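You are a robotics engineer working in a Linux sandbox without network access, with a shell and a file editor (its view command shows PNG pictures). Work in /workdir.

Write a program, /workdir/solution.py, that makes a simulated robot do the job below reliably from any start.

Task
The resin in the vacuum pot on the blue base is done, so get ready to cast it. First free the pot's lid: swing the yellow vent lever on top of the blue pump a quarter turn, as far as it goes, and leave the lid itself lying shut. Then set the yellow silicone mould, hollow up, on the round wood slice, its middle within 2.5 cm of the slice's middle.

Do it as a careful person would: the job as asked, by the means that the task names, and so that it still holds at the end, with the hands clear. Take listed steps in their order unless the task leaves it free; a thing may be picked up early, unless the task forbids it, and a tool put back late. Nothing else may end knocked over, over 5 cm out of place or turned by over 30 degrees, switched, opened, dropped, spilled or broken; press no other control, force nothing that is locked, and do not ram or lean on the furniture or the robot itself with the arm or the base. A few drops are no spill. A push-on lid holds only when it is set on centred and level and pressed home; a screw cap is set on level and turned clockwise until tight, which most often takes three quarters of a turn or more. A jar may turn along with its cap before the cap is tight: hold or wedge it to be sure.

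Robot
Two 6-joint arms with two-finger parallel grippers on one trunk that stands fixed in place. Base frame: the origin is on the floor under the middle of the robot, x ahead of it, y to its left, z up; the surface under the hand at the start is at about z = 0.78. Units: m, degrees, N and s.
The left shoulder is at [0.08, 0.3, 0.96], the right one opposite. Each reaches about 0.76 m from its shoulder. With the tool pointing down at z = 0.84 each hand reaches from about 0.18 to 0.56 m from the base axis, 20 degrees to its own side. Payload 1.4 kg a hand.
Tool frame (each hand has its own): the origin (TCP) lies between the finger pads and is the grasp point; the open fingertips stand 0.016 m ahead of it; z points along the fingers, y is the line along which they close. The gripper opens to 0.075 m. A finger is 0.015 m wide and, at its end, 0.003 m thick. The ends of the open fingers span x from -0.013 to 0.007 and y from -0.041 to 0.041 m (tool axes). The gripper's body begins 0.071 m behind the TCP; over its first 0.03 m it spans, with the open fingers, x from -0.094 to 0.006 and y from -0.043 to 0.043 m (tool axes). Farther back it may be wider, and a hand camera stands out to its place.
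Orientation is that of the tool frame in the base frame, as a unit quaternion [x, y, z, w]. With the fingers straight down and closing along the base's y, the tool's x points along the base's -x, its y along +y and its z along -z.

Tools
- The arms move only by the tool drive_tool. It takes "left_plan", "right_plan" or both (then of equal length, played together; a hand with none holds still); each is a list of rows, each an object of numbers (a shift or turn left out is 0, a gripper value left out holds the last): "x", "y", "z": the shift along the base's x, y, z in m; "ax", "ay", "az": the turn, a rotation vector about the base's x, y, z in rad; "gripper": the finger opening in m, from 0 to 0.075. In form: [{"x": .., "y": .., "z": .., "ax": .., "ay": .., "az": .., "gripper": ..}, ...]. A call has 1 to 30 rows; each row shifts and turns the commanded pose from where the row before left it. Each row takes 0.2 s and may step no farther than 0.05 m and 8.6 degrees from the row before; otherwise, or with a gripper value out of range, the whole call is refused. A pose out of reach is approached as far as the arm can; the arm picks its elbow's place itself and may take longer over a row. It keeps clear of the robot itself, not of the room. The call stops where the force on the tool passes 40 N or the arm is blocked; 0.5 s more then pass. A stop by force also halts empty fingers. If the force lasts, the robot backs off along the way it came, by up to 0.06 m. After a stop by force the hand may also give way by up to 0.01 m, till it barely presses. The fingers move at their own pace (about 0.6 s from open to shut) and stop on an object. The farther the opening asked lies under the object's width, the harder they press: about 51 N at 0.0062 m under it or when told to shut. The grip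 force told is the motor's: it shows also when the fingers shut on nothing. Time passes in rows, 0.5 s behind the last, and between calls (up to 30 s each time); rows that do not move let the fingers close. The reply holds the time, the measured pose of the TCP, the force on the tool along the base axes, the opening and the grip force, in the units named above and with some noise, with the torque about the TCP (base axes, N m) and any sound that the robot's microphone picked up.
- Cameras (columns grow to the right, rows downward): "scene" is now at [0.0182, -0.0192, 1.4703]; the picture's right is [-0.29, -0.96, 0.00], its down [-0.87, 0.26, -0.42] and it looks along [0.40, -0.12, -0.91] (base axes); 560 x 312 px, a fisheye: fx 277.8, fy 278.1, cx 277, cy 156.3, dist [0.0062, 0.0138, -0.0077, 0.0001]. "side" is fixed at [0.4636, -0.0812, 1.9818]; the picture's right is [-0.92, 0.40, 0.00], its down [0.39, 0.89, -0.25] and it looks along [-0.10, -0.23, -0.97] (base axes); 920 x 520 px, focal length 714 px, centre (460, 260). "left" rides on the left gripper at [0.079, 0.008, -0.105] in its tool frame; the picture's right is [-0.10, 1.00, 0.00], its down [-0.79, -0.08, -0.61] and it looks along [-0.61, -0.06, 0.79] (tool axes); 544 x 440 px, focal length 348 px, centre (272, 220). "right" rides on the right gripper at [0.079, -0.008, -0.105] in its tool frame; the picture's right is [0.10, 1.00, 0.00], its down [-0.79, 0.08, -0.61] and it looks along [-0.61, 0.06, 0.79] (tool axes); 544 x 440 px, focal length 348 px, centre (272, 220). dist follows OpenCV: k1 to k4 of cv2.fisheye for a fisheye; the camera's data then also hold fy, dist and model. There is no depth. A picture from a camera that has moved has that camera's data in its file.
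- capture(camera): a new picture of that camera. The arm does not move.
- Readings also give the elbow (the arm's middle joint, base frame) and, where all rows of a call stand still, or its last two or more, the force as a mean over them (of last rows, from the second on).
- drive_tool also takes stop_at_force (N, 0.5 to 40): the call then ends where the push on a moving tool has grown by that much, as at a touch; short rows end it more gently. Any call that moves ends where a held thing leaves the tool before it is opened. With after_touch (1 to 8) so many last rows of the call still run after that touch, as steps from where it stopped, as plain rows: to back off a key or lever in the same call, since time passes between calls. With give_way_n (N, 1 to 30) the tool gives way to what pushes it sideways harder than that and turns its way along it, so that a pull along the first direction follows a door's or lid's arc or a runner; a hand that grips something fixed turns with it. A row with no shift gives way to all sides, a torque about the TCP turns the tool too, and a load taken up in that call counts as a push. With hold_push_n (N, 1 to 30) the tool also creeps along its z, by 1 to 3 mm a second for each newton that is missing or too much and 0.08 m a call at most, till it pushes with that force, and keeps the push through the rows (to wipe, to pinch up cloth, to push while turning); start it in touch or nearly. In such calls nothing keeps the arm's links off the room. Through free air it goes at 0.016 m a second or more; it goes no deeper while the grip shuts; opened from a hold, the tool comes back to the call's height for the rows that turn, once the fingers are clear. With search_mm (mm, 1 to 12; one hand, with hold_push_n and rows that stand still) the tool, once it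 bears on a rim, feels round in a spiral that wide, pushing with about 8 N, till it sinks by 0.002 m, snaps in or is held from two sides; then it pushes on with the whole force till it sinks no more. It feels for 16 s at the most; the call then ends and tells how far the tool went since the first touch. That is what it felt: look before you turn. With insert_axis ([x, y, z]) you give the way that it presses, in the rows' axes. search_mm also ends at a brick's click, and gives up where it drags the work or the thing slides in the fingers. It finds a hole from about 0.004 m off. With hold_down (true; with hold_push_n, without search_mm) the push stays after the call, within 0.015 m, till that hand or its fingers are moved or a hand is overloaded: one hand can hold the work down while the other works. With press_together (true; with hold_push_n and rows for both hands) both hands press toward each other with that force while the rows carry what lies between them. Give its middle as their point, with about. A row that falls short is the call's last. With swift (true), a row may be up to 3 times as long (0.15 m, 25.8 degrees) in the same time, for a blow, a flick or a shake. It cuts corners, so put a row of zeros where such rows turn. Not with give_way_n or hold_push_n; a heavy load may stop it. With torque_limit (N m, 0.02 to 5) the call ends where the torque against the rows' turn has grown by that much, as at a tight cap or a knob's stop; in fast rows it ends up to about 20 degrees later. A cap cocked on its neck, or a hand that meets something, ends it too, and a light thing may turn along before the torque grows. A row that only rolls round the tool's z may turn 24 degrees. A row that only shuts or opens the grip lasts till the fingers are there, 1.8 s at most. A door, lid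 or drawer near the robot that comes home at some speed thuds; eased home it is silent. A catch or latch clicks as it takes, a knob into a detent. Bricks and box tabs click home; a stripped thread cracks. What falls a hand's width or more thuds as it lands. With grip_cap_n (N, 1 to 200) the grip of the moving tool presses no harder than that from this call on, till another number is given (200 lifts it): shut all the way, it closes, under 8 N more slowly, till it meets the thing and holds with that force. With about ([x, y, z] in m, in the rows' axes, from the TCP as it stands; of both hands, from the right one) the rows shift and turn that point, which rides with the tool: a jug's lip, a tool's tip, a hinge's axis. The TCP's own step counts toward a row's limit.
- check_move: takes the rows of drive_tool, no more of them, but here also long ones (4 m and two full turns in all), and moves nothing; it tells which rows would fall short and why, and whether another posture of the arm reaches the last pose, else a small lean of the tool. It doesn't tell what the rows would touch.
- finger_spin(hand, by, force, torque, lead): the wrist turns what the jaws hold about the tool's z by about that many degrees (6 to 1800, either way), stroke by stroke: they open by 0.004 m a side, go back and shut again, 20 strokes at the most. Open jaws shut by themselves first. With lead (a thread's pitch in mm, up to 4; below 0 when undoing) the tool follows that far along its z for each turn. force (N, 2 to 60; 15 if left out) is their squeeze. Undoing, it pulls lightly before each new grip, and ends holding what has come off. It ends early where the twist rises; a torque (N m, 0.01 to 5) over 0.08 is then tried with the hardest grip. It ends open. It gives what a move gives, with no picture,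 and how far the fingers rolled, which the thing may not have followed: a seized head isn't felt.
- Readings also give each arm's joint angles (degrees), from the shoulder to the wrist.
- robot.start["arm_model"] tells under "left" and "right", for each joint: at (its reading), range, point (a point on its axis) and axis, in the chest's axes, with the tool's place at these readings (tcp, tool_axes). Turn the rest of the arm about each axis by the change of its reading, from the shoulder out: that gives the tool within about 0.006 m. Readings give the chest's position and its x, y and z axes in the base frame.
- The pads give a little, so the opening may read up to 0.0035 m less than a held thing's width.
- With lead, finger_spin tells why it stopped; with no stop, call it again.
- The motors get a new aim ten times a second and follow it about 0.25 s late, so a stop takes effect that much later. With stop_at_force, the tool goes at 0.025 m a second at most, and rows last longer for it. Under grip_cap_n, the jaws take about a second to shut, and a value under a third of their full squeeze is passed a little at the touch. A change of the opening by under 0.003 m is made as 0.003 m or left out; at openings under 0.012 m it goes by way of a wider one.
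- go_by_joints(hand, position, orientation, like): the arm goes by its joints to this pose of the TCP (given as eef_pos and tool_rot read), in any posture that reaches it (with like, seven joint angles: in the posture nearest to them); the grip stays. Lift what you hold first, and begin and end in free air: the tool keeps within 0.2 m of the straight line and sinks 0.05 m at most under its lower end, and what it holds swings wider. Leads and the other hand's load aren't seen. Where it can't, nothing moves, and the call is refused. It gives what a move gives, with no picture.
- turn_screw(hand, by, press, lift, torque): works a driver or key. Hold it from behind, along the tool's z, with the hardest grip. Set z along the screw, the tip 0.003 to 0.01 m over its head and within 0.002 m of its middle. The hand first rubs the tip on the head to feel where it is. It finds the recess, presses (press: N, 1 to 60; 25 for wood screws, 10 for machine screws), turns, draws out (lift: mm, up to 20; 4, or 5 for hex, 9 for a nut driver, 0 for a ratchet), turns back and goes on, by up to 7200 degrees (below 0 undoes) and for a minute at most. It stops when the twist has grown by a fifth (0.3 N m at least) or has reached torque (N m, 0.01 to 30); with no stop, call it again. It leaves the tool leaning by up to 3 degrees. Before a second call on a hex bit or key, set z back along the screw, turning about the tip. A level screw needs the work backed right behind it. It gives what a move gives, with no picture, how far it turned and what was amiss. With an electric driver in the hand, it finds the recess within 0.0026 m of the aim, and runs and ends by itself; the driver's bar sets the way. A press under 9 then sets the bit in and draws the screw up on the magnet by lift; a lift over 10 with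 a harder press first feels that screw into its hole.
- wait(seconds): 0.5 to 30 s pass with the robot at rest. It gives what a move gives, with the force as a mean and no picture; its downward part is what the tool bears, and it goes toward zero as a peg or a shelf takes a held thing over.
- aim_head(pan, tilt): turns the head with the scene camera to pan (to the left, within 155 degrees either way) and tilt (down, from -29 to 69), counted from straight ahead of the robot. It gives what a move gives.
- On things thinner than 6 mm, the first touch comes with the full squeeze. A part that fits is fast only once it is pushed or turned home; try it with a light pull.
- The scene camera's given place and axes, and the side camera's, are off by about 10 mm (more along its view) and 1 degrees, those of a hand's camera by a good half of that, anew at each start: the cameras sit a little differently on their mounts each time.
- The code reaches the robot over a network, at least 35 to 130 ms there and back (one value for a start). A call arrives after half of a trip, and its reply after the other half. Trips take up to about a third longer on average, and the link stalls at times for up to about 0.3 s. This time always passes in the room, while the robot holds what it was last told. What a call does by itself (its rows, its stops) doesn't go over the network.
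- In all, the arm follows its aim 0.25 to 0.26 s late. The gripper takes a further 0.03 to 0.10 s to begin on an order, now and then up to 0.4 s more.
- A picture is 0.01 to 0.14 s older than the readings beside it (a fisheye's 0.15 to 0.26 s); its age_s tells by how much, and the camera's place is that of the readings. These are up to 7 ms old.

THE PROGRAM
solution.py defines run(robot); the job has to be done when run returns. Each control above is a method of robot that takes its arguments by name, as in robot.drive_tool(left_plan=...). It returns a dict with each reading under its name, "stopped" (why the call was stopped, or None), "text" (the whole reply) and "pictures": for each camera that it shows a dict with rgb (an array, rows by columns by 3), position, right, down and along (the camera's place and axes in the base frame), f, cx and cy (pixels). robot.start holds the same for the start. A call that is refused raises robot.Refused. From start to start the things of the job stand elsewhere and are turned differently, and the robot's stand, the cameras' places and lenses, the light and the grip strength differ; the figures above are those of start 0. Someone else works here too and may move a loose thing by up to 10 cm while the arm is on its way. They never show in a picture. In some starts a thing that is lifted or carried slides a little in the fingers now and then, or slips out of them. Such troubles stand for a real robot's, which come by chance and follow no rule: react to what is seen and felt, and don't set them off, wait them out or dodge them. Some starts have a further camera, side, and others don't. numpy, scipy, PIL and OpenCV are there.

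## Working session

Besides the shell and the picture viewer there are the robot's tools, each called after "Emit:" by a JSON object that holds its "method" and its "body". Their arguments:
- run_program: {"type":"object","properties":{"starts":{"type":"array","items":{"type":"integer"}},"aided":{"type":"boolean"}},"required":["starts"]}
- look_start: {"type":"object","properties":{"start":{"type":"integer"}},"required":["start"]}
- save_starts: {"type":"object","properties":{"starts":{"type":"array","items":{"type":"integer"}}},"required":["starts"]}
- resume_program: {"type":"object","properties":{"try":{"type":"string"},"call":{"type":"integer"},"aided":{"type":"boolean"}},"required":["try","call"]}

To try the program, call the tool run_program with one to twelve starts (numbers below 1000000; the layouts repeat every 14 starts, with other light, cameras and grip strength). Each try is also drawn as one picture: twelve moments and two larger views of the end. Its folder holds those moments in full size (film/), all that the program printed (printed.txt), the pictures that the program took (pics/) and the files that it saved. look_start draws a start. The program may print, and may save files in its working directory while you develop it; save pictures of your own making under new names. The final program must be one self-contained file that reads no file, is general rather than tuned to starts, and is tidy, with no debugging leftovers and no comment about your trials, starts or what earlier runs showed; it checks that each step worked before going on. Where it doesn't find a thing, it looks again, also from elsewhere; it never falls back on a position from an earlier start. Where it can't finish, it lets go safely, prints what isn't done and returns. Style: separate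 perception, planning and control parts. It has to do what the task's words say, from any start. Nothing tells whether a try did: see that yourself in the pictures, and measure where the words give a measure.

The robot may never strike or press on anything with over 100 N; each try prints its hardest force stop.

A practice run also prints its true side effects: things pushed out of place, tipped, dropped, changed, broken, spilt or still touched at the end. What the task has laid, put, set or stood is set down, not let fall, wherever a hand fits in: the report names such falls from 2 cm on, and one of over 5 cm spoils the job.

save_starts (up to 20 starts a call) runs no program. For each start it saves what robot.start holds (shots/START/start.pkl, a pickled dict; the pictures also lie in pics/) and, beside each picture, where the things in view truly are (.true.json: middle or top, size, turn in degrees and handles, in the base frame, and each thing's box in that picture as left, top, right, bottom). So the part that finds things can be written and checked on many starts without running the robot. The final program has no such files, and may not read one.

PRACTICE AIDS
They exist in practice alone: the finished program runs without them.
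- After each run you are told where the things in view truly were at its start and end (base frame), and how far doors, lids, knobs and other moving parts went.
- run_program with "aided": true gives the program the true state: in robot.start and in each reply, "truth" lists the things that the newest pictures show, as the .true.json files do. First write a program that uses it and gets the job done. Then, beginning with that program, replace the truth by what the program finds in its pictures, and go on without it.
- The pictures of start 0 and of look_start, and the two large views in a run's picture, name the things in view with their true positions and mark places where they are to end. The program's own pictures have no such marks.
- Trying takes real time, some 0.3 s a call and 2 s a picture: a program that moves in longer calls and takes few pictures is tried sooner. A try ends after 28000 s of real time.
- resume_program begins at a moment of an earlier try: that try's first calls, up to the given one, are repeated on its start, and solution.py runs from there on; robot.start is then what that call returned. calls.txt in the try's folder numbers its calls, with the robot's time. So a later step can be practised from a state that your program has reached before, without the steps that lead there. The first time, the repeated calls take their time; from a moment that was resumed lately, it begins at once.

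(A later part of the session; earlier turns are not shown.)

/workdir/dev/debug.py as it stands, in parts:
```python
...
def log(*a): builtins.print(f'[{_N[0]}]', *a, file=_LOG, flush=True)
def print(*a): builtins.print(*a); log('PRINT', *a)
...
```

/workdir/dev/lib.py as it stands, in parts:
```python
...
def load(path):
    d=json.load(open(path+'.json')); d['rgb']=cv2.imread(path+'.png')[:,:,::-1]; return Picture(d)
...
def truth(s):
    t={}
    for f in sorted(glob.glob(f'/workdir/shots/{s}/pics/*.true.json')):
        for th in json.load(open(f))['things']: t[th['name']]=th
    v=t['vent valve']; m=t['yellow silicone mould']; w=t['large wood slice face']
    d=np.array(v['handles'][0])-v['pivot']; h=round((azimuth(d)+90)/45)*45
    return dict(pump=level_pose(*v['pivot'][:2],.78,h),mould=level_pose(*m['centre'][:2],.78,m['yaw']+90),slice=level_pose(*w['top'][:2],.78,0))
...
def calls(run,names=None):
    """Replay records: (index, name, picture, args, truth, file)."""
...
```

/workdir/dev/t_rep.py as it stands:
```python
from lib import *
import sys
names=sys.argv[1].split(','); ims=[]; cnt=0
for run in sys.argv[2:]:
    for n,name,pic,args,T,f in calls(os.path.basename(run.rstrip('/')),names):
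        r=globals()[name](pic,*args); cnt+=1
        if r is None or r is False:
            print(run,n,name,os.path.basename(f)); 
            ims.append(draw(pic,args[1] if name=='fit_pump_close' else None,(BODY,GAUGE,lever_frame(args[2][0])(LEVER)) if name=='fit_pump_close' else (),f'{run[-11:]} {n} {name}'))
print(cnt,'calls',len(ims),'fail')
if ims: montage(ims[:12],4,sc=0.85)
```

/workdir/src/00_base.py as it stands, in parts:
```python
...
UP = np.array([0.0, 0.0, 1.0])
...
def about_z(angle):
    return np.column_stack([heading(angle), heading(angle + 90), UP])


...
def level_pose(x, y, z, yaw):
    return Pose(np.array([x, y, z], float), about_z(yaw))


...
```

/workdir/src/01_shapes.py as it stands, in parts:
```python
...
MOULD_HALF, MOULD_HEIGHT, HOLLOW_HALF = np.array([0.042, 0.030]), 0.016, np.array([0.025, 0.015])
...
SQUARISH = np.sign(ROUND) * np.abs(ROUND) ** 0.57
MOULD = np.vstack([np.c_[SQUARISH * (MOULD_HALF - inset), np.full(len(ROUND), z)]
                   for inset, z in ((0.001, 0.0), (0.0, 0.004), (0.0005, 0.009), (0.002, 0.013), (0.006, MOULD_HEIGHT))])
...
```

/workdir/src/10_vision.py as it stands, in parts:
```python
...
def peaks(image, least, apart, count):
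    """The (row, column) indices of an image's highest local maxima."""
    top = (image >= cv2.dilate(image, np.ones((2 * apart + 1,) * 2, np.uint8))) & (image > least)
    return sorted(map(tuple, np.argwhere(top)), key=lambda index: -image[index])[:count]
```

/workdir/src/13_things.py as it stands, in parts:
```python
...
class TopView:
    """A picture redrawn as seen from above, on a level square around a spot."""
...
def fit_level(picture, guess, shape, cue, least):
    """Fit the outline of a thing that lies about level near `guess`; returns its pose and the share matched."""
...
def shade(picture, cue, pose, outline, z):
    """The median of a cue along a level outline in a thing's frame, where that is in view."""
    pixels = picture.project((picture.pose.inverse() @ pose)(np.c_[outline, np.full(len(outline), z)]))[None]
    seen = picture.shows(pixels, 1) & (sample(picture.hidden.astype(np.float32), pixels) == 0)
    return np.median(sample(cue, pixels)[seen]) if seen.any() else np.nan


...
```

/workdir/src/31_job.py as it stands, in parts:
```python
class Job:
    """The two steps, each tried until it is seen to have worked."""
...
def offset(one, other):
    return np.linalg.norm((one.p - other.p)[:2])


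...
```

View /workdir/dev/m0.png

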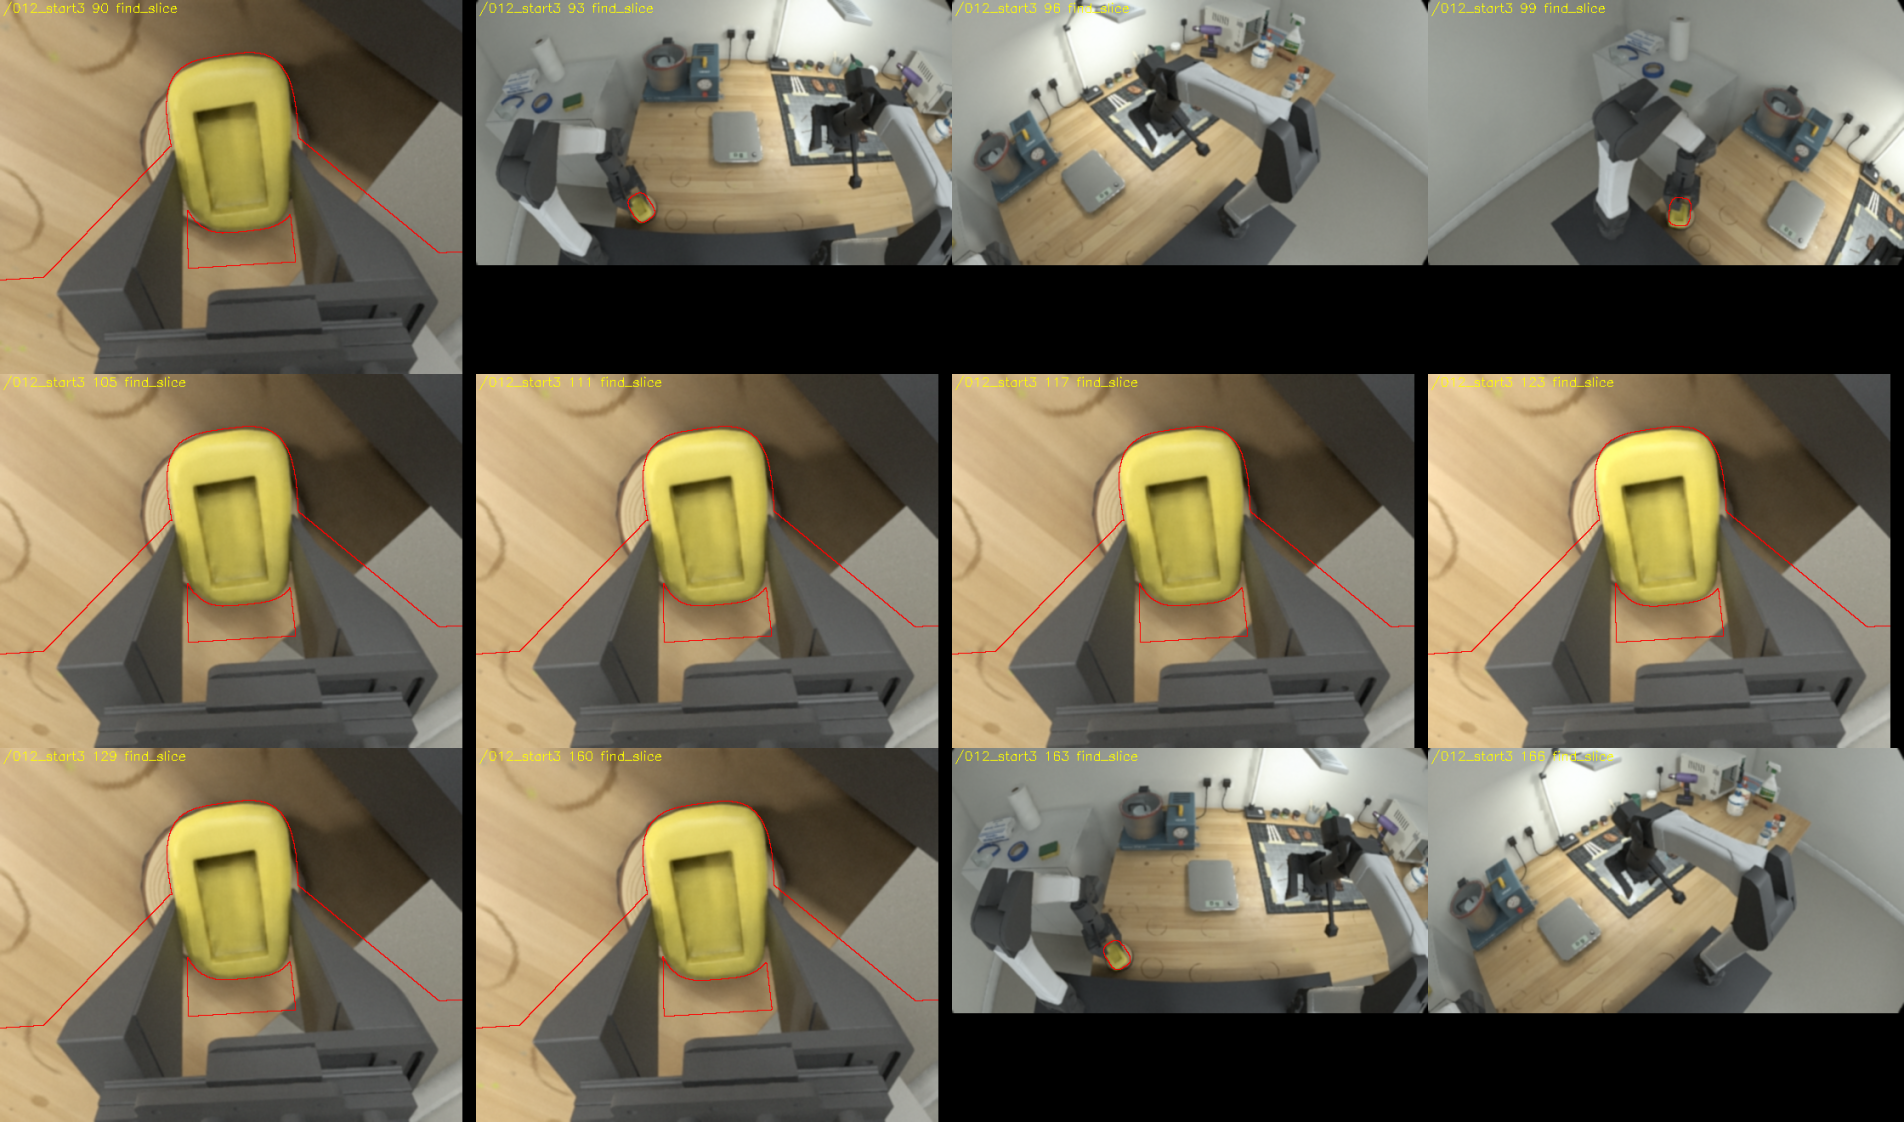

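```bash
cd /workdir; grep -n -v "settled" runs/012_start10/log.txt | cut -c1-170 | sed -n 12,90p; for s in 0 1 10; do echo $s; grep -E "settled|plan_push" runs/012_start$s/log.txt | head -26 | cut -c1-130 | tail -22; done
```

```text
14:[13]   tip in pump [  3.1 -62.3 176.7] angle 1.5
16:[16] look right tip [752.2  59.3 955.8] q0.97 t=24.4 lever 0.0 mould [0.231, 0.275, 0.788] -137.0 tilt 0
17:[16] fit_pump_close [762.8  66.3 780.9] yaw 0.1 up [-2.5  2.8] ; 0.661
18:[16]   tip in pump [ 20.  -44.9 172.4] angle 0.7
37:[49] look right tip [ 616.1  -42.  1019.5] q0.97 t=60.0 lever 90.0 mould [0.231, 0.275, 0.788] -137.0 tilt 0
38:[49] fit_pump_close [757.4  66.9 778.8] yaw 2.2 up [-1.8  2.3] ; 89.494
39:[49]   tip in pump [-121.9 -146.9  238.4] angle 89.5
40:[53] find_mould [247.4 257.2 769.8] yaw 132.7 up [0.1 0.1]
41:[53] find_slice [408.9 210.6 774.7] yaw -1.7 up [0.1 0.1]
42:[53] plan_pick left ; Aim [249.4 248.1 794.4] 313 110
43:[56] look left tip [249.  249.9 870.9] q0.92 t=73.2 lever 90.0 mould [0.231, 0.275, 0.788] -137.0 tilt 0
44:[56] find_mould [230.5 264.8 775.8] yaw 132.5 up [-0.3  1.7]
45:[56]   tip in mould [-24.1  -1.9  95.2]
46:[56] shows_hollow True
48:[60] look left tip [232.  266.3 808.1] q0.92 t=77.3 lever 90.0 mould [0.231, 0.275, 0.788] -137.0 tilt 0
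49:[60] find_mould [227.4 268.3 777. ] yaw 133.4 up [-0.6  2.2]
50:[60]   tip in mould [-3.8 -1.3 31.7]
52:[65] look left tip [229.3 269.4 777.3] q0.92 t=82.6 lever 90.0 mould [0.231, 0.275, 0.788] -137.0 tilt 0
53:[65] find_mould [225.2 268.2 775. ] yaw 132.9 up [-1.1  1.6]
54:[65]   tip in mould [-0.1 -3.8  2.9]
55:[67]   grip (0.0,) 0.0545 F [ 3.7 -3.9  8.6]
58:[73] look left tip [404.1 209.1 807.6] q0.92 t=98.0 lever 90.0 mould [0.41, 0.216, 0.813] 165.0 tilt 5
59:[73] find_mould [403.3 210.1 804.3] yaw 75.7 up [0.5 1.6]
60:[73]   tip in mould [ 1. -1.  4.]
61:[73] find_slice [389.  222.7 775.1] yaw -0.6 up [-0.3  0.4]
63:[76] look left tip [388.8 221.9 805.1] q0.92 t=100.5 lever 90.0 mould [0.394, 0.228, 0.81] 165.0 tilt 6
64:[76] find_mould None
65:[78] look left tip [388.8 222.  805.1] q0.92 t=101.7 lever 90.0 mould [0.394, 0.228, 0.81] 165.0 tilt 6
66:[78] find_mould None
67:[82]   grip (0.075,) 0.075 F [ 1.9 -2.4  3.2]
68:[84] PRINT Setback: the hand's camera does not show the mould.
69:[87] find_mould [253.3 257.9 770.4] yaw 135.6 up [0.1 0.1]
70:[87] find_slice [409.1 210.7 774.2] yaw -1.8 up [0.1 0.1]
71:[87] plan_pick left ; Aim [255.6 249.3 794.4] 316 110
72:[90] look left tip [254.6 251.9 869.4] q0.92 t=125.0 lever 90.0 mould [0.237, 0.276, 0.788] -135.0 tilt 0
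73:[90] find_mould [236.3 266.6 776. ] yaw 134.1 up [-0.1  1.6]
74:[90]   tip in mould [-23.4  -1.1  93.7]
75:[90] shows_hollow True
77:[93] look left tip [237.  266.8 808.2] q0.92 t=128.4 lever 90.0 mould [0.237, 0.276, 0.788] -135.0 tilt 0
78:[93] find_mould [233.4 269.7 776.9] yaw 134.6 up [-0.7  2. ]
79:[93]   tip in mould [-3.8 -0.1 31.9]
81:[98] look left tip [235.1 268.5 778. ] q0.92 t=133.8 lever 90.0 mould [0.237, 0.276, 0.788] -135.0 tilt 0
82:[98] find_mould [231.4 270.4 775.3] yaw 134.3 up [-1.2  1.4]
83:[98]   tip in mould [-2.2 -1.3  3.4]
84:[100]   grip (0.0,) 0.0545 F [ 1.1 -1.9  8.7]
87:[107] look left tip [407.6 206.1 807.2] q0.92 t=149.4 lever 90.0 mould [0.414, 0.215, 0.812] 166.0 tilt 4
88:[107] find_mould [407.4 209.6 803. ] yaw 77.3 up [0.5 1.6]
89:[107]   tip in mould [-1.6 -1.1  4.8]
90:[107] find_slice [388.7 223.2 775.2] yaw 0.3 up [-0.5  0.5]
92:[110] look left tip [389.5 217.9 806.3] q0.92 t=151.8 lever 90.0 mould [0.396, 0.226, 0.811] 166.0 tilt 5
93:[110] find_mould [389.4 221.  802.1] yaw 77.2 up [0.7 1.9]
94:[110]   tip in mould [-1.3 -0.9  4.8]
95:[110] find_slice [390.  224.8 777.2] yaw -0.2 up [-0.7  0.1]
97:[115]   grip (0.075,) 0.075 F [ 0.3 -1.8  2.8]
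98:[118] look left tip [385.9 227.6 848.6] q0.92 t=160.3 lever 90.0 mould [0.398, 0.233, 0.802] 166.0 tilt 0
99:[118] find_mould [396.4 226.3 796.4] yaw 76.1 up [1.1 1. ]
100:[118]   tip in mould [-0.6 11.2 52.7]
101:[118] shows_hollow True
102:[118] find_slice [398.2 225.8 778.7] yaw 1.3 up [-0.6  0. ]
103:[119] PRINT Done: the pot is vented and the mould lies on the slice.
104:[119] END t=165.9 lever 90.0 mould [0.398, 0.233, 0.802] 166.0 tilt 0
0
[17]   settled miss [-2.7  1.7  2.9] bias [ 3.5  0.  -9. ] F [-5.   4.6 -0.7] lever 0.0
[22]   settled miss [-0.2 -0.2 -0.3] bias [1.5 1.7 3.1] F [-2.7  3.3 -2.1] lever 0.0
[26]   settled miss [-1.1 -0.4  0.4] bias [0.  1.7 6.7] F [ 2.7 -3.5 -0.2] lever 0.0
[30]   settled miss [-0.2 -0.7 -0.8] bias [ 0.  -0.   9.8] F [-1.8  2.  -0.9] lever 0.0
[31]   settled miss [-0.4  3.7 -3.1] bias [ 0.  -0.   9.8] F [ 4.5 -5.8 -0.2] lever 1.0
[33]   settled miss [-0.3  3.5 -3.3] bias [0.  4.  6.5] F [ 5.3 -6.5 -0.2] lever 5.7
[34]   settled miss [-0.6  3.8 -3.4] bias [0.  4.  6.5] F [ 6.4 -7.1  1.4] lever 10.7
[35]   settled miss [-0.3  4.  -3.3] bias [0.  4.  6.5] F [ 6.5 -7.1  0.6] lever 16.6
[37]   settled miss [ 0.1  1.9 -2.6] bias [0.  8.2 3.2] F [ 3.6 -4.8  1.5] lever 25.8
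[38]   settled miss [-1.   3.9 -2.4] bias [0.  8.2 3.2] F [ 5.3 -6.8  0.8] lever 28.4
[39]   settled miss [-0.5  3.7 -2.2] bias [0.  8.2 3.2] F [ 3.8 -4.9  0.4] lever 34.2
[40]   settled miss [-0.2  3.9 -2.1] bias [0.  8.2 3.2] F [ 3.3 -5.4  0.7] lever 39.8
[42]   settled miss [ 0.6 -0.  -1.6] bias [ 0.  12.5  3.2] F [ 2.7 -4.7  1.6] lever 53.2
[43]   settled miss [ 0.5  0.9 -1.5] bias [ 0.  12.5  3.2] F [ 2.7 -5.7  1.2] lever 57.6
[44]   settled miss [ 0.6  0.1 -1.5] bias [ 0.  12.5  3.2] F [ 3.3 -5.   0.6] lever 65.0
[45]   settled miss [ 0.5 -0.1 -1.3] bias [ 0.  12.5  3.2] F [ 3.4 -4.8  0.9] lever 71.3
[46]   settled miss [ 0.6  0.  -1.5] bias [ 0.  12.5  3.2] F [ 3.5 -5.6  0.2] lever 76.8
[47]   settled miss [ 0.5 -0.6 -1.4] bias [ 0.  12.5  3.2] F [ 3.5 -5.4  0.1] lever 84.1
[48]   settled miss [ 0.5 -0.1 -1.2] bias [ 0.  12.5  3.2] F [ 1.2 -3.2  0.6] lever 88.7
[49]   settled miss [ 2.2  1.4 -0.6] bias [ 0.  12.5  3.2] F [ 1.8 -4.8  1.3] lever 90.0
[55]   settled miss [4.2 5.5 2.4] bias [15.  27.5 11.6] F [-7.4 -2.4 -3.5] lever 90.0
[69]   settled miss [0.3 0.  0.2] bias [-2.1  0.  -6.2] F [2.1 1.5 0.8] lever 90.0
1
[17]   settled miss [-1.4 -1.3 -1.3] bias [ 0.9  3.3 -5.9] F [-12.8  -4.6  -0.1] lever 0.0
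[21]   settled miss [-1.6 -0.7  0.3] bias [ 0.9  0.6 -5.9] F [-1.5 -0.2  1. ] lever 0.0
[26]   settled miss [-5.4  3.2 14.5] bias [-14.1  15.6   9.1] F [ 2.5 -2.3 -3.1] lever 5.0
[30]   settled miss [-4.9  2.5 13.2] bias [-29.1  18.6  24.1] F [16.1  4.4 -4.6] lever 4.8
[32]   settled miss [-4.7  2.6 12.9] bias [-30.   18.6  30. ] F [13.7  3.  -6. ] lever 10.8
[35]   settled miss [-3.9  1.3  9.4] bias [-30.   27.2  30. ] F [ 1.4 -3.6 -5.6] lever 18.0
[36]   settled miss [-4.4 -2.6  9.5] bias [-30.   27.2  30. ] F [ 1.9 -0.6 -5.3] lever 18.0
[38]   settled miss [-3.5 -0.2  8.4] bias [-30.  22.  30.] F [13.7  3.1 -4. ] lever 27.7
[39]   settled miss [-2.8 -0.7  6.8] bias [-30.  22.  30.] F [11.   1.4 -3.7] lever 34.6
[40]   settled miss [ 2.6 -2.  -0.6] bias [-30.  22.  30.] F [13.5  3.9 -1.6] lever 51.1
[43]   settled miss [ 15.1  -7.7 -18.8] bias [-15.   7.  15.] F [-11.7  -2.2  -0.6] lever 67.5
[46]   settled miss [ 0.2  0.4 -3.9] bias [ 0.  -0.9  0. ] F [-6.8 -1.7  0.4] lever 67.7
[47]   settled miss [-2.5 -0.1 -1.6] bias [ 0.  -0.9  0. ] F [1.4 1.3 0.6] lever 67.7
[50]   settled miss [-0.2  1.8 -1.1] bias [ 0.  -0.9 15. ] F [-0.1  0.1 -2.9] lever 70.3
[52]   settled miss [1.  1.3 0.6] bias [-2.8 -0.9  7.4] F [8.  1.8 0.1] lever 76.0
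[53]   settled miss [0.4 0.7 0.7] bias [-2.8 -0.9  7.4] F [ 7.2  1.8 -0.2] lever 80.8
[54]   settled miss [-0.4  0.4  0.8] bias [-2.8 -0.9  7.4] F [ 5.7  1.5 -0.7] lever 87.0
[55]   settled miss [-2.5  0.6  0.4] bias [-2.8 -0.9  7.4] F [ 8.7  3.  -1.4] lever 90.0
[57]   settled miss [-4.   1.6 -0.1] bias [-8.1 -0.9  7.4] F [10.   4.2 -1. ] lever 90.0
[63]   settled miss [-4.1  3.   0.5] bias [-23.1  14.1   7.4] F [ 6.3 -1.4 -1.5] lever 90.0
[77]   settled miss [0.1 0.5 0.1] bias [-3.4  0.  -3.8] F [ 0.9 -0.1  1.8] lever 90.0
[80]   settled miss [-1.3  0.3 -0.6] bias [-3.4  0.  -3.8] F [-0.7  0.7  1.7] lever 90.0
10
[14]   settled miss [ 0.9  0.8 -0.7] bias [ 0.   0.  -7.2] F [-10.9  -5.7   1.3] lever 0.0
[17]   settled miss [1.  0.7 0.3] bias [ 0.   0.  -7.2] F [-9.6 -4.2  0.9] lever 0.0
[20]   settled miss [-3.5  2.5  2.5] bias [0.  8.7 7.3] F [-8.  -5.7 -0.7] lever 0.4
[22]   settled miss [0.2 2.7 2.3] bias [-6.3  8.7  7.3] F [10.4  4.1 -1.1] lever 10.1
[23]   settled miss [-0.1  2.2  2. ] bias [-6.3  8.7  7.3] F [16.4  7.2 -1.6] lever 15.9
[24]   settled miss [0.9 2.  2.8] bias [-6.3  8.7  7.3] F [11.7  3.6 -1.9] lever 23.4
[25]   settled miss [0.1 1.8 2.7] bias [-6.3  8.7  7.3] F [ 9.9  3.3 -1.9] lever 28.2
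[26]   settled miss [-0.4  1.8  2.6] bias [-6.3  8.7  7.3] F [16.2  6.4 -2.3] lever 33.4
[27]   settled miss [0.5 0.9 3. ] bias [-6.3  8.7  7.3] F [ 9.1  3.4 -1.6] lever 41.3
[28]   settled miss [ 1.5 -0.1  3.4] bias [-6.3  8.7  7.3] F [ 9.2  2.5 -2.2] lever 49.1
[30]   settled miss [2.6 0.3 3.8] bias [-6.3  8.7 11.5] F [ 0.8 -0.6 -1.6] lever 56.2
[31]   settled miss [0.3 2.3 3.2] bias [-6.3  8.7 11.5] F [ 8.7  3.5 -2.2] lever 57.6
[32]   settled miss [-0.1  3.6  3.7] bias [-6.3  8.7 11.5] F [ 7.1  1.2 -2. ] lever 60.6
[34]   settled miss [1.3 0.2 3.6] bias [-6.3 14.2 15.3] F [-9.7 -7.7 -1.1] lever 73.0
[35]   settled miss [0.6 1.1 2.3] bias [-6.3 14.2 15.3] F [-4.1 -4.6 -1.2] lever 77.6
[36]   settled miss [ 2.4 -1.1  1.5] bias [-6.3 14.2 15.3] F [-4.4 -4.8 -2.1] lever 88.0
[37]   settled miss [1.8 0.8 0.2] bias [-6.3 14.2 15.3] F [ 1.4 -1.2 -2.1] lever 90.0
[38]   settled miss [ 1.2  3.7 -0.6] bias [-6.3 14.2 15.3] F [-6.9 -6.3  0.3] lever 90.0
[44]   settled miss [-1.7  7.9 -3.4] bias [-19.8  29.2   0.3] F [ 8.7  0.8 -1.2] lever 90.0
[58]   settled miss [-0.8  0.3  0.4] bias [ 0.   3.2 -2.3] F [-3.1 -1.   2.2] lever 90.0
[63]   settled miss [-0.9 -1.1 -0.8] bias [-6.6  1.6 -9.7] F [ 3.  -3.6  9.4] lever 90.0
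[69]   settled miss [ 0.3 -1.3  2. ] bias [1.4 1.6 2.3] F [-0.7 -0.8 -2.7] lever 90.0
```

```bash
cd /workdir/dev; cat t_plan.py; python t_rep.py find_mould runs/012_start10 runs/012_start0 runs/012_start1
```

```text
from lib import *
for s in range(14):
    d=pickle.load(open(f'shots/{s}/start.pkl','rb')); T=truth(s)
    M={k:ArmModel(d,k) for k in ('left','right')}; t=time.time()
    p=plan_push(M,T['pump']); v=p.viewpoint(M[p.side],T['pump'])
    ob=[(level_pose(0,0,.96,0),CHEST_BOX),(T['pump'],BODY_BOX),(T['pump'],POT_BOX)]
    side,pick=plan_pick(M,T['mould'],T['slice'].p+.014*UP,dict(left=ob,right=ob))
    put,m=plan_put(M[side],GRASP_TIP,T['slice'].p+.014*UP,pick,ob)
    print(s,p,T['pump'].inverse()(v.p),'|',side,round(wrap(pick.yaw)),pick.pitch,round(comfort(M[side],pick,ob),2),'put',round(wrap(put.yaw)),round(m,2),f'{time.time()-t:.1f}s')
    st=Aim.of(Pose(np.array(d[p.side+'_eef_pos']),Rotation.from_quat(d[p.side+'_tool_rot']).as_matrix()))
    for sd,a,b in ((p.side,st,v),(side,tucked(M[side],0),pick.shifted(HOVER*UP))):
        w=[a]+route(M[sd],a,b); r=[]
        for u,x in zip(w,w[1:]):
            for f in np.linspace(0,1,8):
                P=Pose(u.p+f*(x.p-u.p),turn(f*turn_between(u.pose.R,x.pose.R))@u.pose.R); r.append((*M[sd].solve(P)[1:],clearance(P,ob[:1]),clearance(P,ob[1:])))
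        print('     route min slack/margin/plate/pump',np.min(r,0))
runs/012_start10 76 find_mould 092_left
runs/012_start10 78 find_mould 095_left
30 calls 2 fail
```

View /workdir/dev/m0.png

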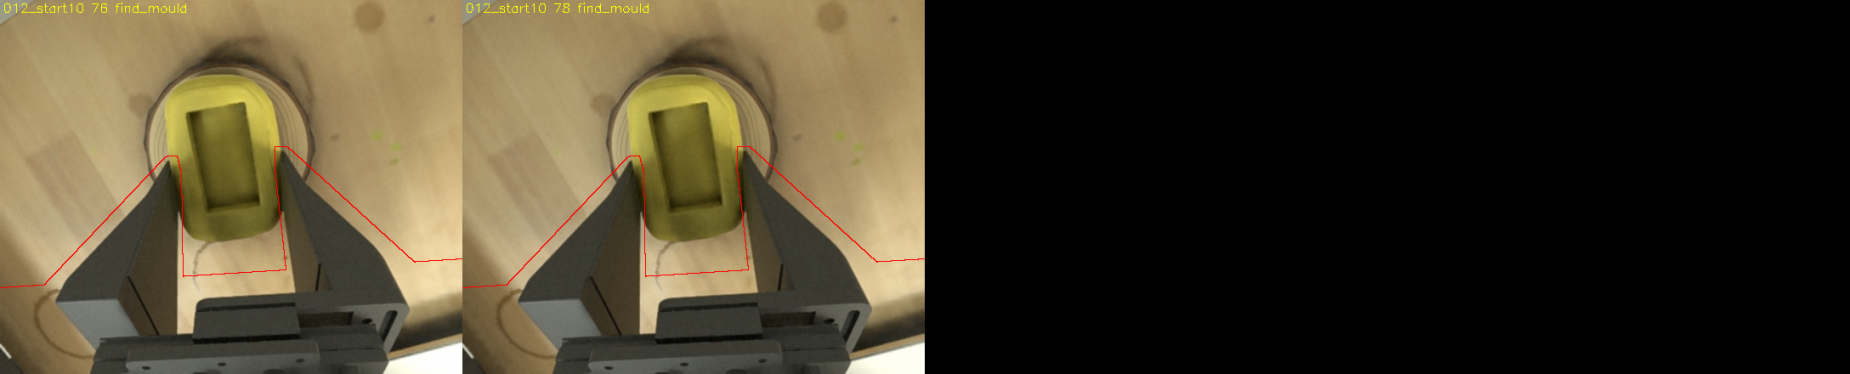

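```bash
cd /workdir/dev; python t_plan.py; sed -n 1,60p ../runs/012_start1/log.txt | cut -c1-160
```

```text
0 Push(side='right', yaw=62, pitch=30) [-0.047 -0.084  0.255] | right 30 80 1.0 put 30 1.0 0.3s
     route min slack/margin/plate/pump [ 0.054 21.057  0.124  0.091]
     route min slack/margin/plate/pump [ 0.124 30.348  0.12   0.258]
1 Push(side='left', yaw=10, pitch=10) [-0.107  0.039  0.25 ] | left -46 90 1.0 put -46 1.0 0.2s
     route min slack/margin/plate/pump [ 0.015 18.6    0.126  0.   ]
     route min slack/margin/plate/pump [ 0.113 27.036  0.149  0.292]
2 Push(side='right', yaw=62, pitch=30) [-0.047 -0.084  0.255] | right 31 90 0.96 put 31 1.0 0.3s
     route min slack/margin/plate/pump [ 0.05  21.251  0.125  0.091]
     route min slack/margin/plate/pump [ 0.088 23.734  0.089  0.251]
3 Push(side='right', yaw=52, pitch=0) [-0.138 -0.108  0.247] | left -20 110 0.62 put 30 0.92 0.2s
     route min slack/margin/plate/pump [ 0.019 20.133  0.16   0.122]
     route min slack/margin/plate/pump [ 0.114 13.593  0.046  0.32 ]
4 Push(side='right', yaw=52, pitch=0) [-0.138 -0.108  0.247] | left -12 70 0.48 put -12 1.0 0.3s
     route min slack/margin/plate/pump [ 0.019 19.353  0.159  0.122]
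     route min slack/margin/plate/pump [ 0.168 30.346  0.062  0.301]
5 Push(side='right', yaw=52, pitch=0) [-0.138 -0.108  0.247] | left -71 80 1.0 put -71 1.0 0.3s
     route min slack/margin/plate/pump [ 0.018 20.169  0.159  0.122]
     route min slack/margin/plate/pump [ 0.112 30.361  0.097  0.287]
6 Push(side='right', yaw=52, pitch=0) [-0.138 -0.108  0.247] | left 12 110 1.0 put 62 0.92 0.2s
     route min slack/margin/plate/pump [ 0.019 20.141  0.159  0.122]
     route min slack/margin/plate/pump [ 0.149 20.017  0.084  0.292]
7 Push(side='right', yaw=62, pitch=30) [-0.047 -0.084  0.255] | right -34 110 1.0 put -74 0.93 0.2s
     route min slack/margin/plate/pump [ 0.054 21.244  0.125  0.091]
     route min slack/margin/plate/pump [ 0.159 21.582  0.065  0.257]
8 Push(side='right', yaw=52, pitch=0) [-0.138 -0.108  0.247] | left -21 60 1.0 put -21 1.0 0.2s
     route min slack/margin/plate/pump [ 0.019 20.213  0.16   0.122]
     route min slack/margin/plate/pump [ 0.168 30.416  0.064  0.286]
9 Push(side='right', yaw=62, pitch=30) [-0.047 -0.084  0.255] | right 43 90 0.88 put 43 1.0 0.3s
     route min slack/margin/plate/pump [ 0.093 21.322  0.124  0.091]
     route min slack/margin/plate/pump [ 0.056 18.129  0.07   0.213]
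10 Push(side='right', yaw=40, pitch=0) [-0.146 -0.105  0.247] | left -47 110 0.67 put -97 0.92 0.2s
     route min slack/margin/plate/pump [ 0.015 20.058  0.159  0.129]
     route min slack/margin/plate/pump [ 0.168 22.112  0.034  0.315]
11 Push(side='right', yaw=62, pitch=30) [-0.047 -0.084  0.255] | right 62 110 0.29 put 82 0.97 0.2s
     route min slack/margin/plate/pump [ 0.049 21.212  0.124  0.091]
     route min slack/margin/plate/pump [ 0.168 19.609  0.033  0.251]
12 Push(side='right', yaw=40, pitch=0) [-0.146 -0.105  0.247] | left -108 80 1.0 put -108 1.0 0.3s
     route min slack/margin/plate/pump [ 0.015 19.701  0.159  0.129]
     route min slack/margin/plate/pump [ 0.168 30.372  0.086  0.318]
13 Push(side='right', yaw=62, pitch=30) [-0.047 -0.084  0.255] | right 9 70 1.0 put 9 1.0 0.2s
     route min slack/margin/plate/pump [ 0.053 21.174  0.124  0.091]
     route min slack/margin/plate/pump [ 0.058 30.345  0.14   0.261]
[3] find_pump [527.6 724.1 780. ] yaw 91.3 up [0. 0.]
[3] plan_push Push(side='left', yaw=8, pitch=10)
[7] look left tip [ 481.2  622.3 1026. ] q0.94 t=12.6 lever 0.0 mould [0.381, 0.172, 0.788] -136.0 tilt 0
[7] fit_pump_close [521.5 708.9 775.5] yaw 90.0 up [ 3.  -1.7] ; 0.292
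[7]   tip in pump [-80.   15.8 252.8] angle 0.3
[7] plan_push Push(side='left', yaw=8, pitch=10)
[8]   settled miss [-0.8 -1.1 -9.1] bias [0. 0. 0.] F [-7.2 -1.1  1. ] lever 0.0
[10] look left tip [556.  667.2 958.9] q0.94 t=18.2 lever 0.0 mould [0.381, 0.172, 0.788] -136.0 tilt 0
[10] fit_pump_close [528.  694.9 780.2] yaw 91.3 up [ 2.3 -1.6] ; 0.451
[10]   tip in pump [-18.9 -57.6 182.4] angle 0.5
[13]   settled miss [ 1.  -0.5  2.3] bias [-2.1  3.3 -8.9] F [1.1 0.4 1.6] lever 0.0
[15] look left tip [551.6 679.9 951.3] q0.94 t=22.6 lever 0.0 mould [0.381, 0.172, 0.788] -136.0 tilt 0
[15] fit_pump_close [526.1 696.6 780.5] yaw 91.8 up [ 2.4 -1.5] ; 0.744
[15]   tip in pump [ -8.  -55.2 173.8] angle 0.7
[17]   settled miss [-1.4 -1.3 -1.3] bias [ 0.9  3.3 -5.9] F [-12.8  -4.6  -0.1] lever 0.0
[19] look left tip [548.3 707.3 951.2] q0.94 t=26.8 lever 0.0 mould [0.381, 0.172, 0.788] -136.0 tilt 0
[19] fit_pump_close [529.2 695.2 779. ] yaw 91.6 up [ 2.1 -1.2] ; -0.027
[19]   tip in pump [ 20.8 -50.3 174. ] angle -0.0
[21]   settled miss [-1.6 -0.7  0.3] bias [ 0.9  0.6 -5.9] F [-1.5 -0.2  1. ] lever 0.0
[26]   settled miss [-5.4  3.2 14.5] bias [-14.1  15.6   9.1] F [ 2.5 -2.3 -3.1] lever 5.0
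[30]   settled miss [-4.9  2.5 13.2] bias [-29.1  18.6  24.1] F [16.1  4.4 -4.6] lever 4.8
[32]   settled miss [-4.7  2.6 12.9] bias [-30.   18.6  30. ] F [13.7  3.  -6. ] lever 10.8
[35]   settled miss [-3.9  1.3  9.4] bias [-30.   27.2  30. ] F [ 1.4 -3.6 -5.6] lever 18.0
[36]   settled miss [-4.4 -2.6  9.5] bias [-30.   27.2  30. ] F [ 1.9 -0.6 -5.3] lever 18.0
[38]   settled miss [-3.5 -0.2  8.4] bias [-30.  22.  30.] F [13.7  3.1 -4. ] lever 27.7
[39]   settled miss [-2.8 -0.7  6.8] bias [-30.  22.  30.] F [11.   1.4 -3.7] lever 34.6
[40]   settled miss [ 2.6 -2.  -0.6] bias [-30.  22.  30.] F [13.5  3.9 -1.6] lever 51.1
[43]   settled miss [ 15.1  -7.7 -18.8] bias [-15.   7.  15.] F [-11.7  -2.2  -0.6] lever 67.5
[46]   settled miss [ 0.2  0.4 -3.9] bias [ 0.  -0.9  0. ] F [-6.8 -1.7  0.4] lever 67.7
[47]   settled miss [-2.5 -0.1 -1.6] bias [ 0.  -0.9  0. ] F [1.4 1.3 0.6] lever 67.7
[50]   settled miss [-0.2  1.8 -1.1] bias [ 0.  -0.9 15. ] F [-0.1  0.1 -2.9] lever 70.3
[52]   settled miss [1.  1.3 0.6] bias [-2.8 -0.9  7.4] F [8.  1.8 0.1] lever 76.0
[53]   settled miss [0.4 0.7 0.7] bias [-2.8 -0.9  7.4] F [ 7.2  1.8 -0.2] lever 80.8
[54]   settled miss [-0.4  0.4  0.8] bias [-2.8 -0.9  7.4] F [ 5.7  1.5 -0.7] lever 87.0
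[55]   settled miss [-2.5  0.6  0.4] bias [-2.8 -0.9  7.4] F [ 8.7  3.  -1.4] lever 90.0
[57]   settled miss [-4.   1.6 -0.1] bias [-8.1 -0.9  7.4] F [10.   4.2 -1. ] lever 90.0
[63]   settled miss [-4.1  3.   0.5] bias [-23.1  14.1   7.4] F [ 6.3 -1.4 -1.5] lever 90.0
[68] look left tip [ 483.3  621.  1017.3] q0.94 t=77.0 lever 90.0 mould [0.381, 0.172, 0.788] -136.0 tilt 0
[68] fit_pump_close [515.9 702.2 779.7] yaw 91.3 up [ 3.2 -1.5] ; 89.476
[68]   tip in pump [-74.9  10.3 239.5] angle 89.5
[72] find_mould [395.1 183.9 771.5] yaw 134.4 up [0.1 0.1]
[72] find_slice [289.5 334.7 787.1] yaw -2.4 up [-0.2 -0.2]
[72] plan_pick left ; Aim [392.2 180.3 796. ] 314 90
[75] look left tip [392.6 179.9 871.5] q0.94 t=91.0 lever 90.0 mould [0.381, 0.172, 0.788] -136.0 tilt 0
[75] find_mould [379.3 179.7 779.7] yaw 131.9 up [-0.2 -0.2]
[75]   tip in mould [ -6.8 -10.4  91.7]
[75] shows_hollow True
[77]   settled miss [0.1 0.5 0.1] bias [-3.4  0.  -3.8] F [ 0.9 -0.1  1.8] lever 90.0
[79] look left tip [380.2 177.5 812.7] q0.94 t=95.0 lever 90.0 mould [0.381, 0.172, 0.788] -136.0 tilt 0
[79] find_mould [381.2 177.1 780.2] yaw 131.5 up [ 0.2 -1.5]
[79]   tip in mould [ 3.6  0.  32.4]
[80]   settled miss [-1.3  0.3 -0.6] bias [-3.4  0.  -3.8] F [-0.7  0.7  1.7] lever 90.0
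[82] look left tip [383.9 174.5 780.9] q0.94 t=98.6 lever 90.0 mould [0.381, 0.172, 0.788] -136.0 tilt 0
[82] find_mould [381.6 175.7 780.7] yaw 131.8 up [ 0.6 -2.4]
[82]   tip in mould [-0.4 -1.   0.1]
[84]   grip (0.0,) 0.0545 F [1.5 0.1 2.3]
[86]   settled miss [-0.3 -0.5  0.1] bias [ 1.  -3.2  7.6] F [ 0.6  1.1 -3. ] lever 90.0
[89]   settled miss [0.4 0.  0.2] bias [-2.1  0.2 -1. ] F [ 1.  -0.3  0.4] lever 90.0
[91] look left tip [293.  336.5 809. ] q0.94 t=112.5 lever 90.0 mould [0.293, 0.337, 0.816] -135.0 tilt 2
[91] find_mould [292.6 335.9 804.3] yaw 132.1 up [-1.9  0.2]
```

```bash
cd /workdir/dev; cat > t_m.py <<'E'
from lib import *
for run in sys.argv[1:]:
  for n,name,picture,args,T,f in calls(os.path.basename(run),['find_mould']):
    near,half=args
    top = TopView(picture, near + UP * MOULD_HEIGHT / 2, half)
    yaws = np.arange(0, 180, 15)
    match = np.array([top.match(picture.yellow, (SQUARISH[::3] * MOULD_HALF) @ about_z(yaw)[:2, :2].T, 0.006, [0.007]) for yaw in yaws])
    out=[]
    for row, column in peaks(match.max(axis=0), 0.4, 10, 4):
        guess = level_pose(*top.points[row, column, :2], near[2], yaws[np.argmax(match[:, row, column])])
        pose, share = fit_level(picture, guess, MOULD, picture.yellow, 0.15)
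        rim, around = (shade(picture, picture.red, pose, SQUARISH * (MOULD_HALF + margin), MOULD_HEIGHT) for margin in (-0.009, 0.012))
        out.append(f'm{match[:,row,column].max():.2f} s{share:.2f} red{rim-around:.2f} rg{shade(picture,np.log((picture.rgb[...,0]+10)/(picture.rgb[...,1]+10)),pose,SQUARISH*(MOULD_HALF-.009),MOULD_HEIGHT):.2f}')
    print(run[-11:],n,os.path.basename(f),' | '.join(out))
E
python t_m.py 012_start10 012_start0 012_start1; python t_m.py 012_start3 | head -12; cat t_find.py
```

```text
012_start10 53 064_scene m0.96 s0.84 red0.33 rg0.10 | m0.46 s0.62 red0.18 rg-0.01 | m0.46 s0.42 red0.11 rg-0.18 | m0.42 s0.54 red0.70 rg0.01
012_start10 56 068_left m1.00 s0.93 red0.36 rg0.08 | m1.00 s0.94 red0.36 rg0.08 | m1.00 s0.96 red0.36 rg0.08
012_start10 60 073_left m1.00 s0.97 red0.32 rg0.08 | m1.00 s0.97 red0.32 rg0.08 | m1.00 s0.97 red0.32 rg0.08 | m1.00 s0.97 red0.32 rg0.08
012_start10 65 079_left m0.99 s0.96 red0.14 rg0.08
012_start10 73 089_left m0.94 s0.77 red-0.21 rg0.09 | m0.94 s0.77 red-0.21 rg0.09 | m0.94 s0.78 red-0.21 rg0.09
012_start10 76 092_left m0.94 s0.81 red-0.34 rg0.09 | m0.94 s0.81 red-0.35 rg0.09 | m0.94 s0.81 red-0.34 rg0.09 | m0.94 s0.82 red-0.34 rg0.09
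012_start10 78 095_left m0.94 s0.81 red-0.34 rg0.09 | m0.94 s0.81 red-0.35 rg0.09 | m0.94 s0.81 red-0.34 rg0.09 | m0.94 s0.81 red-0.34 rg0.09
012_start10 87 106_scene m0.98 s0.84 red0.32 rg0.10 | m0.45 s0.46 red0.08 rg-0.18 | m0.45 s0.58 red0.19 rg0.02
012_start10 90 109_left m1.00 s0.93 red0.34 rg0.07 | m1.00 s0.94 red0.34 rg0.07
012_start10 93 113_left m1.00 s0.98 red0.32 rg0.08 | m1.00 s0.98 red0.32 rg0.08
012_start10 98 118_left m0.98 s0.94 red0.33 rg0.07
012_start10 107 129_left m0.95 s0.78 red-0.14 rg0.09
012_start10 110 132_left m0.96 s0.77 red-0.23 rg0.09
012_start10 118 141_left m1.00 s0.94 red0.24 rg0.09
012_start0 64 075_scene m0.96 s1.00 red0.32 rg0.09 | m0.62 s0.26 red0.12 rg-0.03 | m0.45 s0.52 red-0.87 rg-0.24 | m0.41 s0.40 red-0.87 rg-0.27
012_start0 67 079_right m0.98 s0.86 red0.26 rg0.07 | m0.98 s0.87 red0.26 rg0.07 | m0.98 s0.88 red0.26 rg0.07 | m0.98 s0.88 red0.26 rg0.07
012_start0 71 083_right m1.00 s0.95 red0.26 rg0.07 | m1.00 s0.95 red0.26 rg0.07 | m1.00 s0.95 red0.26 rg0.07 | m1.00 s0.95 red0.26 rg0.07
012_start0 74 087_right m0.99 s1.00 red0.22 rg0.07
012_start0 81 096_right m0.95 s0.97 red0.09 rg0.08
012_start0 84 099_right m0.95 s0.98 red0.15 rg0.08
012_start0 91 107_right m1.00 s0.89 red0.38 rg0.08 | m1.00 s0.90 red0.38 rg0.08 | m1.00 s0.91 red0.38 rg0.08 | m1.00 s0.90 red0.38 rg0.08
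012_start1 72 085_scene m0.97 s0.93 red0.24 rg0.11
012_start1 75 089_left m1.00 s0.89 red0.19 rg0.08
012_start1 79 094_left m0.99 s0.91 red0.19 rg0.08 | m0.40 s0.19 red0.21 rg0.12
012_start1 82 097_left m0.96 s0.93 red0.25 rg0.09 | m0.42 s0.23 red0.08 rg0.07
012_start1 91 108_left m0.92 s0.97 red0.03 rg0.09 | m0.52 s0.36 red0.51 rg0.12
012_start1 98 115_left m0.90 s0.95 red0.04 rg0.10 | m0.50 s0.26 red0.54 rg0.11
012_start1 105 122_left m0.91 s0.97 red0.03 rg0.09 | m0.50 s0.26 red0.60 rg0.11
012_start1 108 125_left m0.90 s0.95 red0.03 rg0.09 | m0.51 s0.26 red0.55 rg0.11
012_start1 115 133_left m1.00 s0.90 red0.43 rg0.08 | m1.00 s0.89 red0.43 rg0.08 | m1.00 s0.90 red0.43 rg0.08 | m1.00 s0.91 red0.43 rg0.08
012_start3 69 082_scene m0.98 s1.00 red0.35 rg0.06 | m0.49 s0.56 red0.13 rg-0.03 | m0.43 s0.53 red0.68 rg-0.01
012_start3 72 086_left m1.00 s0.95 red0.38 rg0.09 | m1.00 s0.95 red0.38 rg0.09 | m1.00 s0.95 red0.38 rg0.09
012_start3 76 091_left m1.00 s0.97 red0.27 rg0.08 | m1.00 s0.95 red0.27 rg0.08 | m1.00 s0.97 red0.27 rg0.08
012_start3 81 097_left m0.98 s0.94 red0.44 rg0.08 | m0.98 s0.93 red0.44 rg0.08 | m0.98 s0.95 red0.44 rg0.08
012_start3 90 108_left m0.94 s0.92 red0.45 rg0.08
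012_start3 105 123_left m0.94 s0.97 red0.41 rg0.08
012_start3 111 129_left m0.94 s0.97 red0.43 rg0.08
012_start3 117 135_left m0.94 s0.95 red0.41 rg0.08
012_start3 123 141_left m0.94 s0.95 red0.40 rg0.08
012_start3 129 147_left m0.95 s0.97 red0.40 rg0.08
012_start3 141 161_scene m0.98 s1.00 red0.35 rg0.06 | m0.52 s0.60 red0.03 rg-0.07 | m0.43 s0.53 red0.68 rg-0.00
012_start3 144 164_left m1.00 s0.97 red0.39 rg0.08
from lib import *
import sys
out=[]
for cam in ('scene','side'):
  for s in range(60):
    T=truth(s); pic=load(f'shots/{s}/pics/000_{cam}'); t=time.time()
    R={'mould':find_mould(pic,*Job.WORK_AREA),'slice':find_slice(pic,*Job.WORK_AREA,T['mould'])}
    for k,p in R.items():
        if p is None: out.append(f'{cam} {s} {k} None')
        elif offset(p,T[k])>0.05 or (k!='slice' and abs(wrap(p.yaw-T[k].yaw,180))>9): out.append(f'{cam} {s} {k} WRONG {p.p}')
    if R['mould'] is not None and not shows_hollow(pic,R['mould']): out.append(f'{cam} {s} nohollow')
print(' | '.join(out))
```

```bash
cd /workdir/dev; cat > t_m2.py <<'E'
from lib import *
from multiprocessing import Pool
def one(a):
    s,cam=a; T=truth(s); 
    if not os.path.exists(f'shots/{s}/pics/000_{cam}.png'): return []
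    picture=load(f'shots/{s}/pics/000_{cam}'); near,half=Job.WORK_AREA
    if cam in('left','right'): near=np.r_[picture.pose.p[:2]+[.1,0],.78]; half=.3; picture.doubt=3
    top = TopView(picture, near + UP * MOULD_HEIGHT / 2, half)
    yaws = np.arange(0, 180, 15); out=[]
    RG=np.log((picture.rgb[...,0]+10)/(picture.rgb[...,1]+10))
    match = np.array([top.match(picture.yellow, (SQUARISH[::3] * MOULD_HALF) @ about_z(yaw)[:2, :2].T, 0.006, [0.007]) for yaw in yaws])
    for row, column in peaks(match.max(axis=0), 0.5, 10, 5):
        guess = level_pose(*top.points[row, column, :2], near[2], yaws[np.argmax(match[:, row, column])])
        pose, share = fit_level(picture, guess, MOULD, picture.yellow, 0.15)
        sh=lambda c,m: shade(picture,c,pose,SQUARISH*(MOULD_HALF+m),MOULD_HEIGHT)
        out.append((s,cam,offset(pose,T['mould'])<.05,match[:,row,column].max(),share,sh(picture.red,-.009)-sh(picture.red,.012),sh(RG,-.009),sh(picture.yellow,-.009),*pose.p[:2]))
    return out
R=sum(Pool(4).map(one,[(s,c) for s in range(60) for c in ('scene','side','left','right')]),[])
for cam in ('scene','side','left','right'):
    A=np.array([r[3:8] for r in R if r[2] and r[1]==cam and r[4]>.7])
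    if len(A): print(cam,len(A),A.min(0),A.max(0))
for r in R:
    if not r[2] and r[4]>.6: print(r[:2],np.array(r[3:]))
E
nproc; python t_m2.py
```

```text
2
scene 59 [ 0.796  0.714  0.194 -0.15   0.592] [1.    1.    0.431 0.185 0.835]
side 87 [0.902 0.851 0.306 0.035 0.703] [1.    1.    0.783 0.149 0.818]
left 8 [0.577 0.905 0.279 0.011 0.691] [0.937 1.    0.343 0.102 0.812]
(1, 'scene') [ 0.884  0.743  0.427  0.075  0.098 -0.292  0.668]
(1, 'side') [ 0.868  0.633  0.222  0.08   0.104 -0.28   0.656]
(3, 'scene') [ 0.751  0.654  0.421  0.058  0.39   0.929 -0.016]
(4, 'side') [ 0.698  0.641 -0.972 -0.322  0.265  0.702  0.617]
(8, 'side') [0.533 1.      nan   nan   nan 0.695 0.624]
(15, 'scene') [ 0.92   0.8    0.319  0.052  0.066 -0.293  0.683]
(18, 'left') [0.531 0.929   nan   nan   nan 0.663 0.595]
(22, 'scene') [0.731 0.692 0.307 0.054 0.344 0.93  0.001]
(22, 'side') [ 0.834  1.    -0.863 -0.216  0.358  0.668  0.595]
(29, 'scene') [ 0.869  0.861  0.198  0.056  0.046 -0.267  0.656]
(34, 'scene') [ 0.752  0.615  0.413 -0.178  0.199  0.905 -0.002]
(37, 'scene') [ 0.788  0.786  0.169  0.089  0.39   0.73  -0.712]
(40, 'scene') [ 0.514  0.786 -0.097  0.026  0.441  0.701  0.673]
(43, 'scene') [ 0.896  0.914  0.073  0.032  0.057 -0.257  0.658]
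(50, 'side') [ 0.537  0.635 -1.079 -0.299  0.233  0.695  0.604]
(56, 'side') [ 0.626  0.605 -1.137 -0.406  0.193  0.962 -0.099]
(57, 'scene') [ 0.903  0.829  0.378  0.098  0.081 -0.269  0.683]
(57, 'side') [ 0.872  0.722  0.165  0.112  0.118 -0.273  0.644]
```

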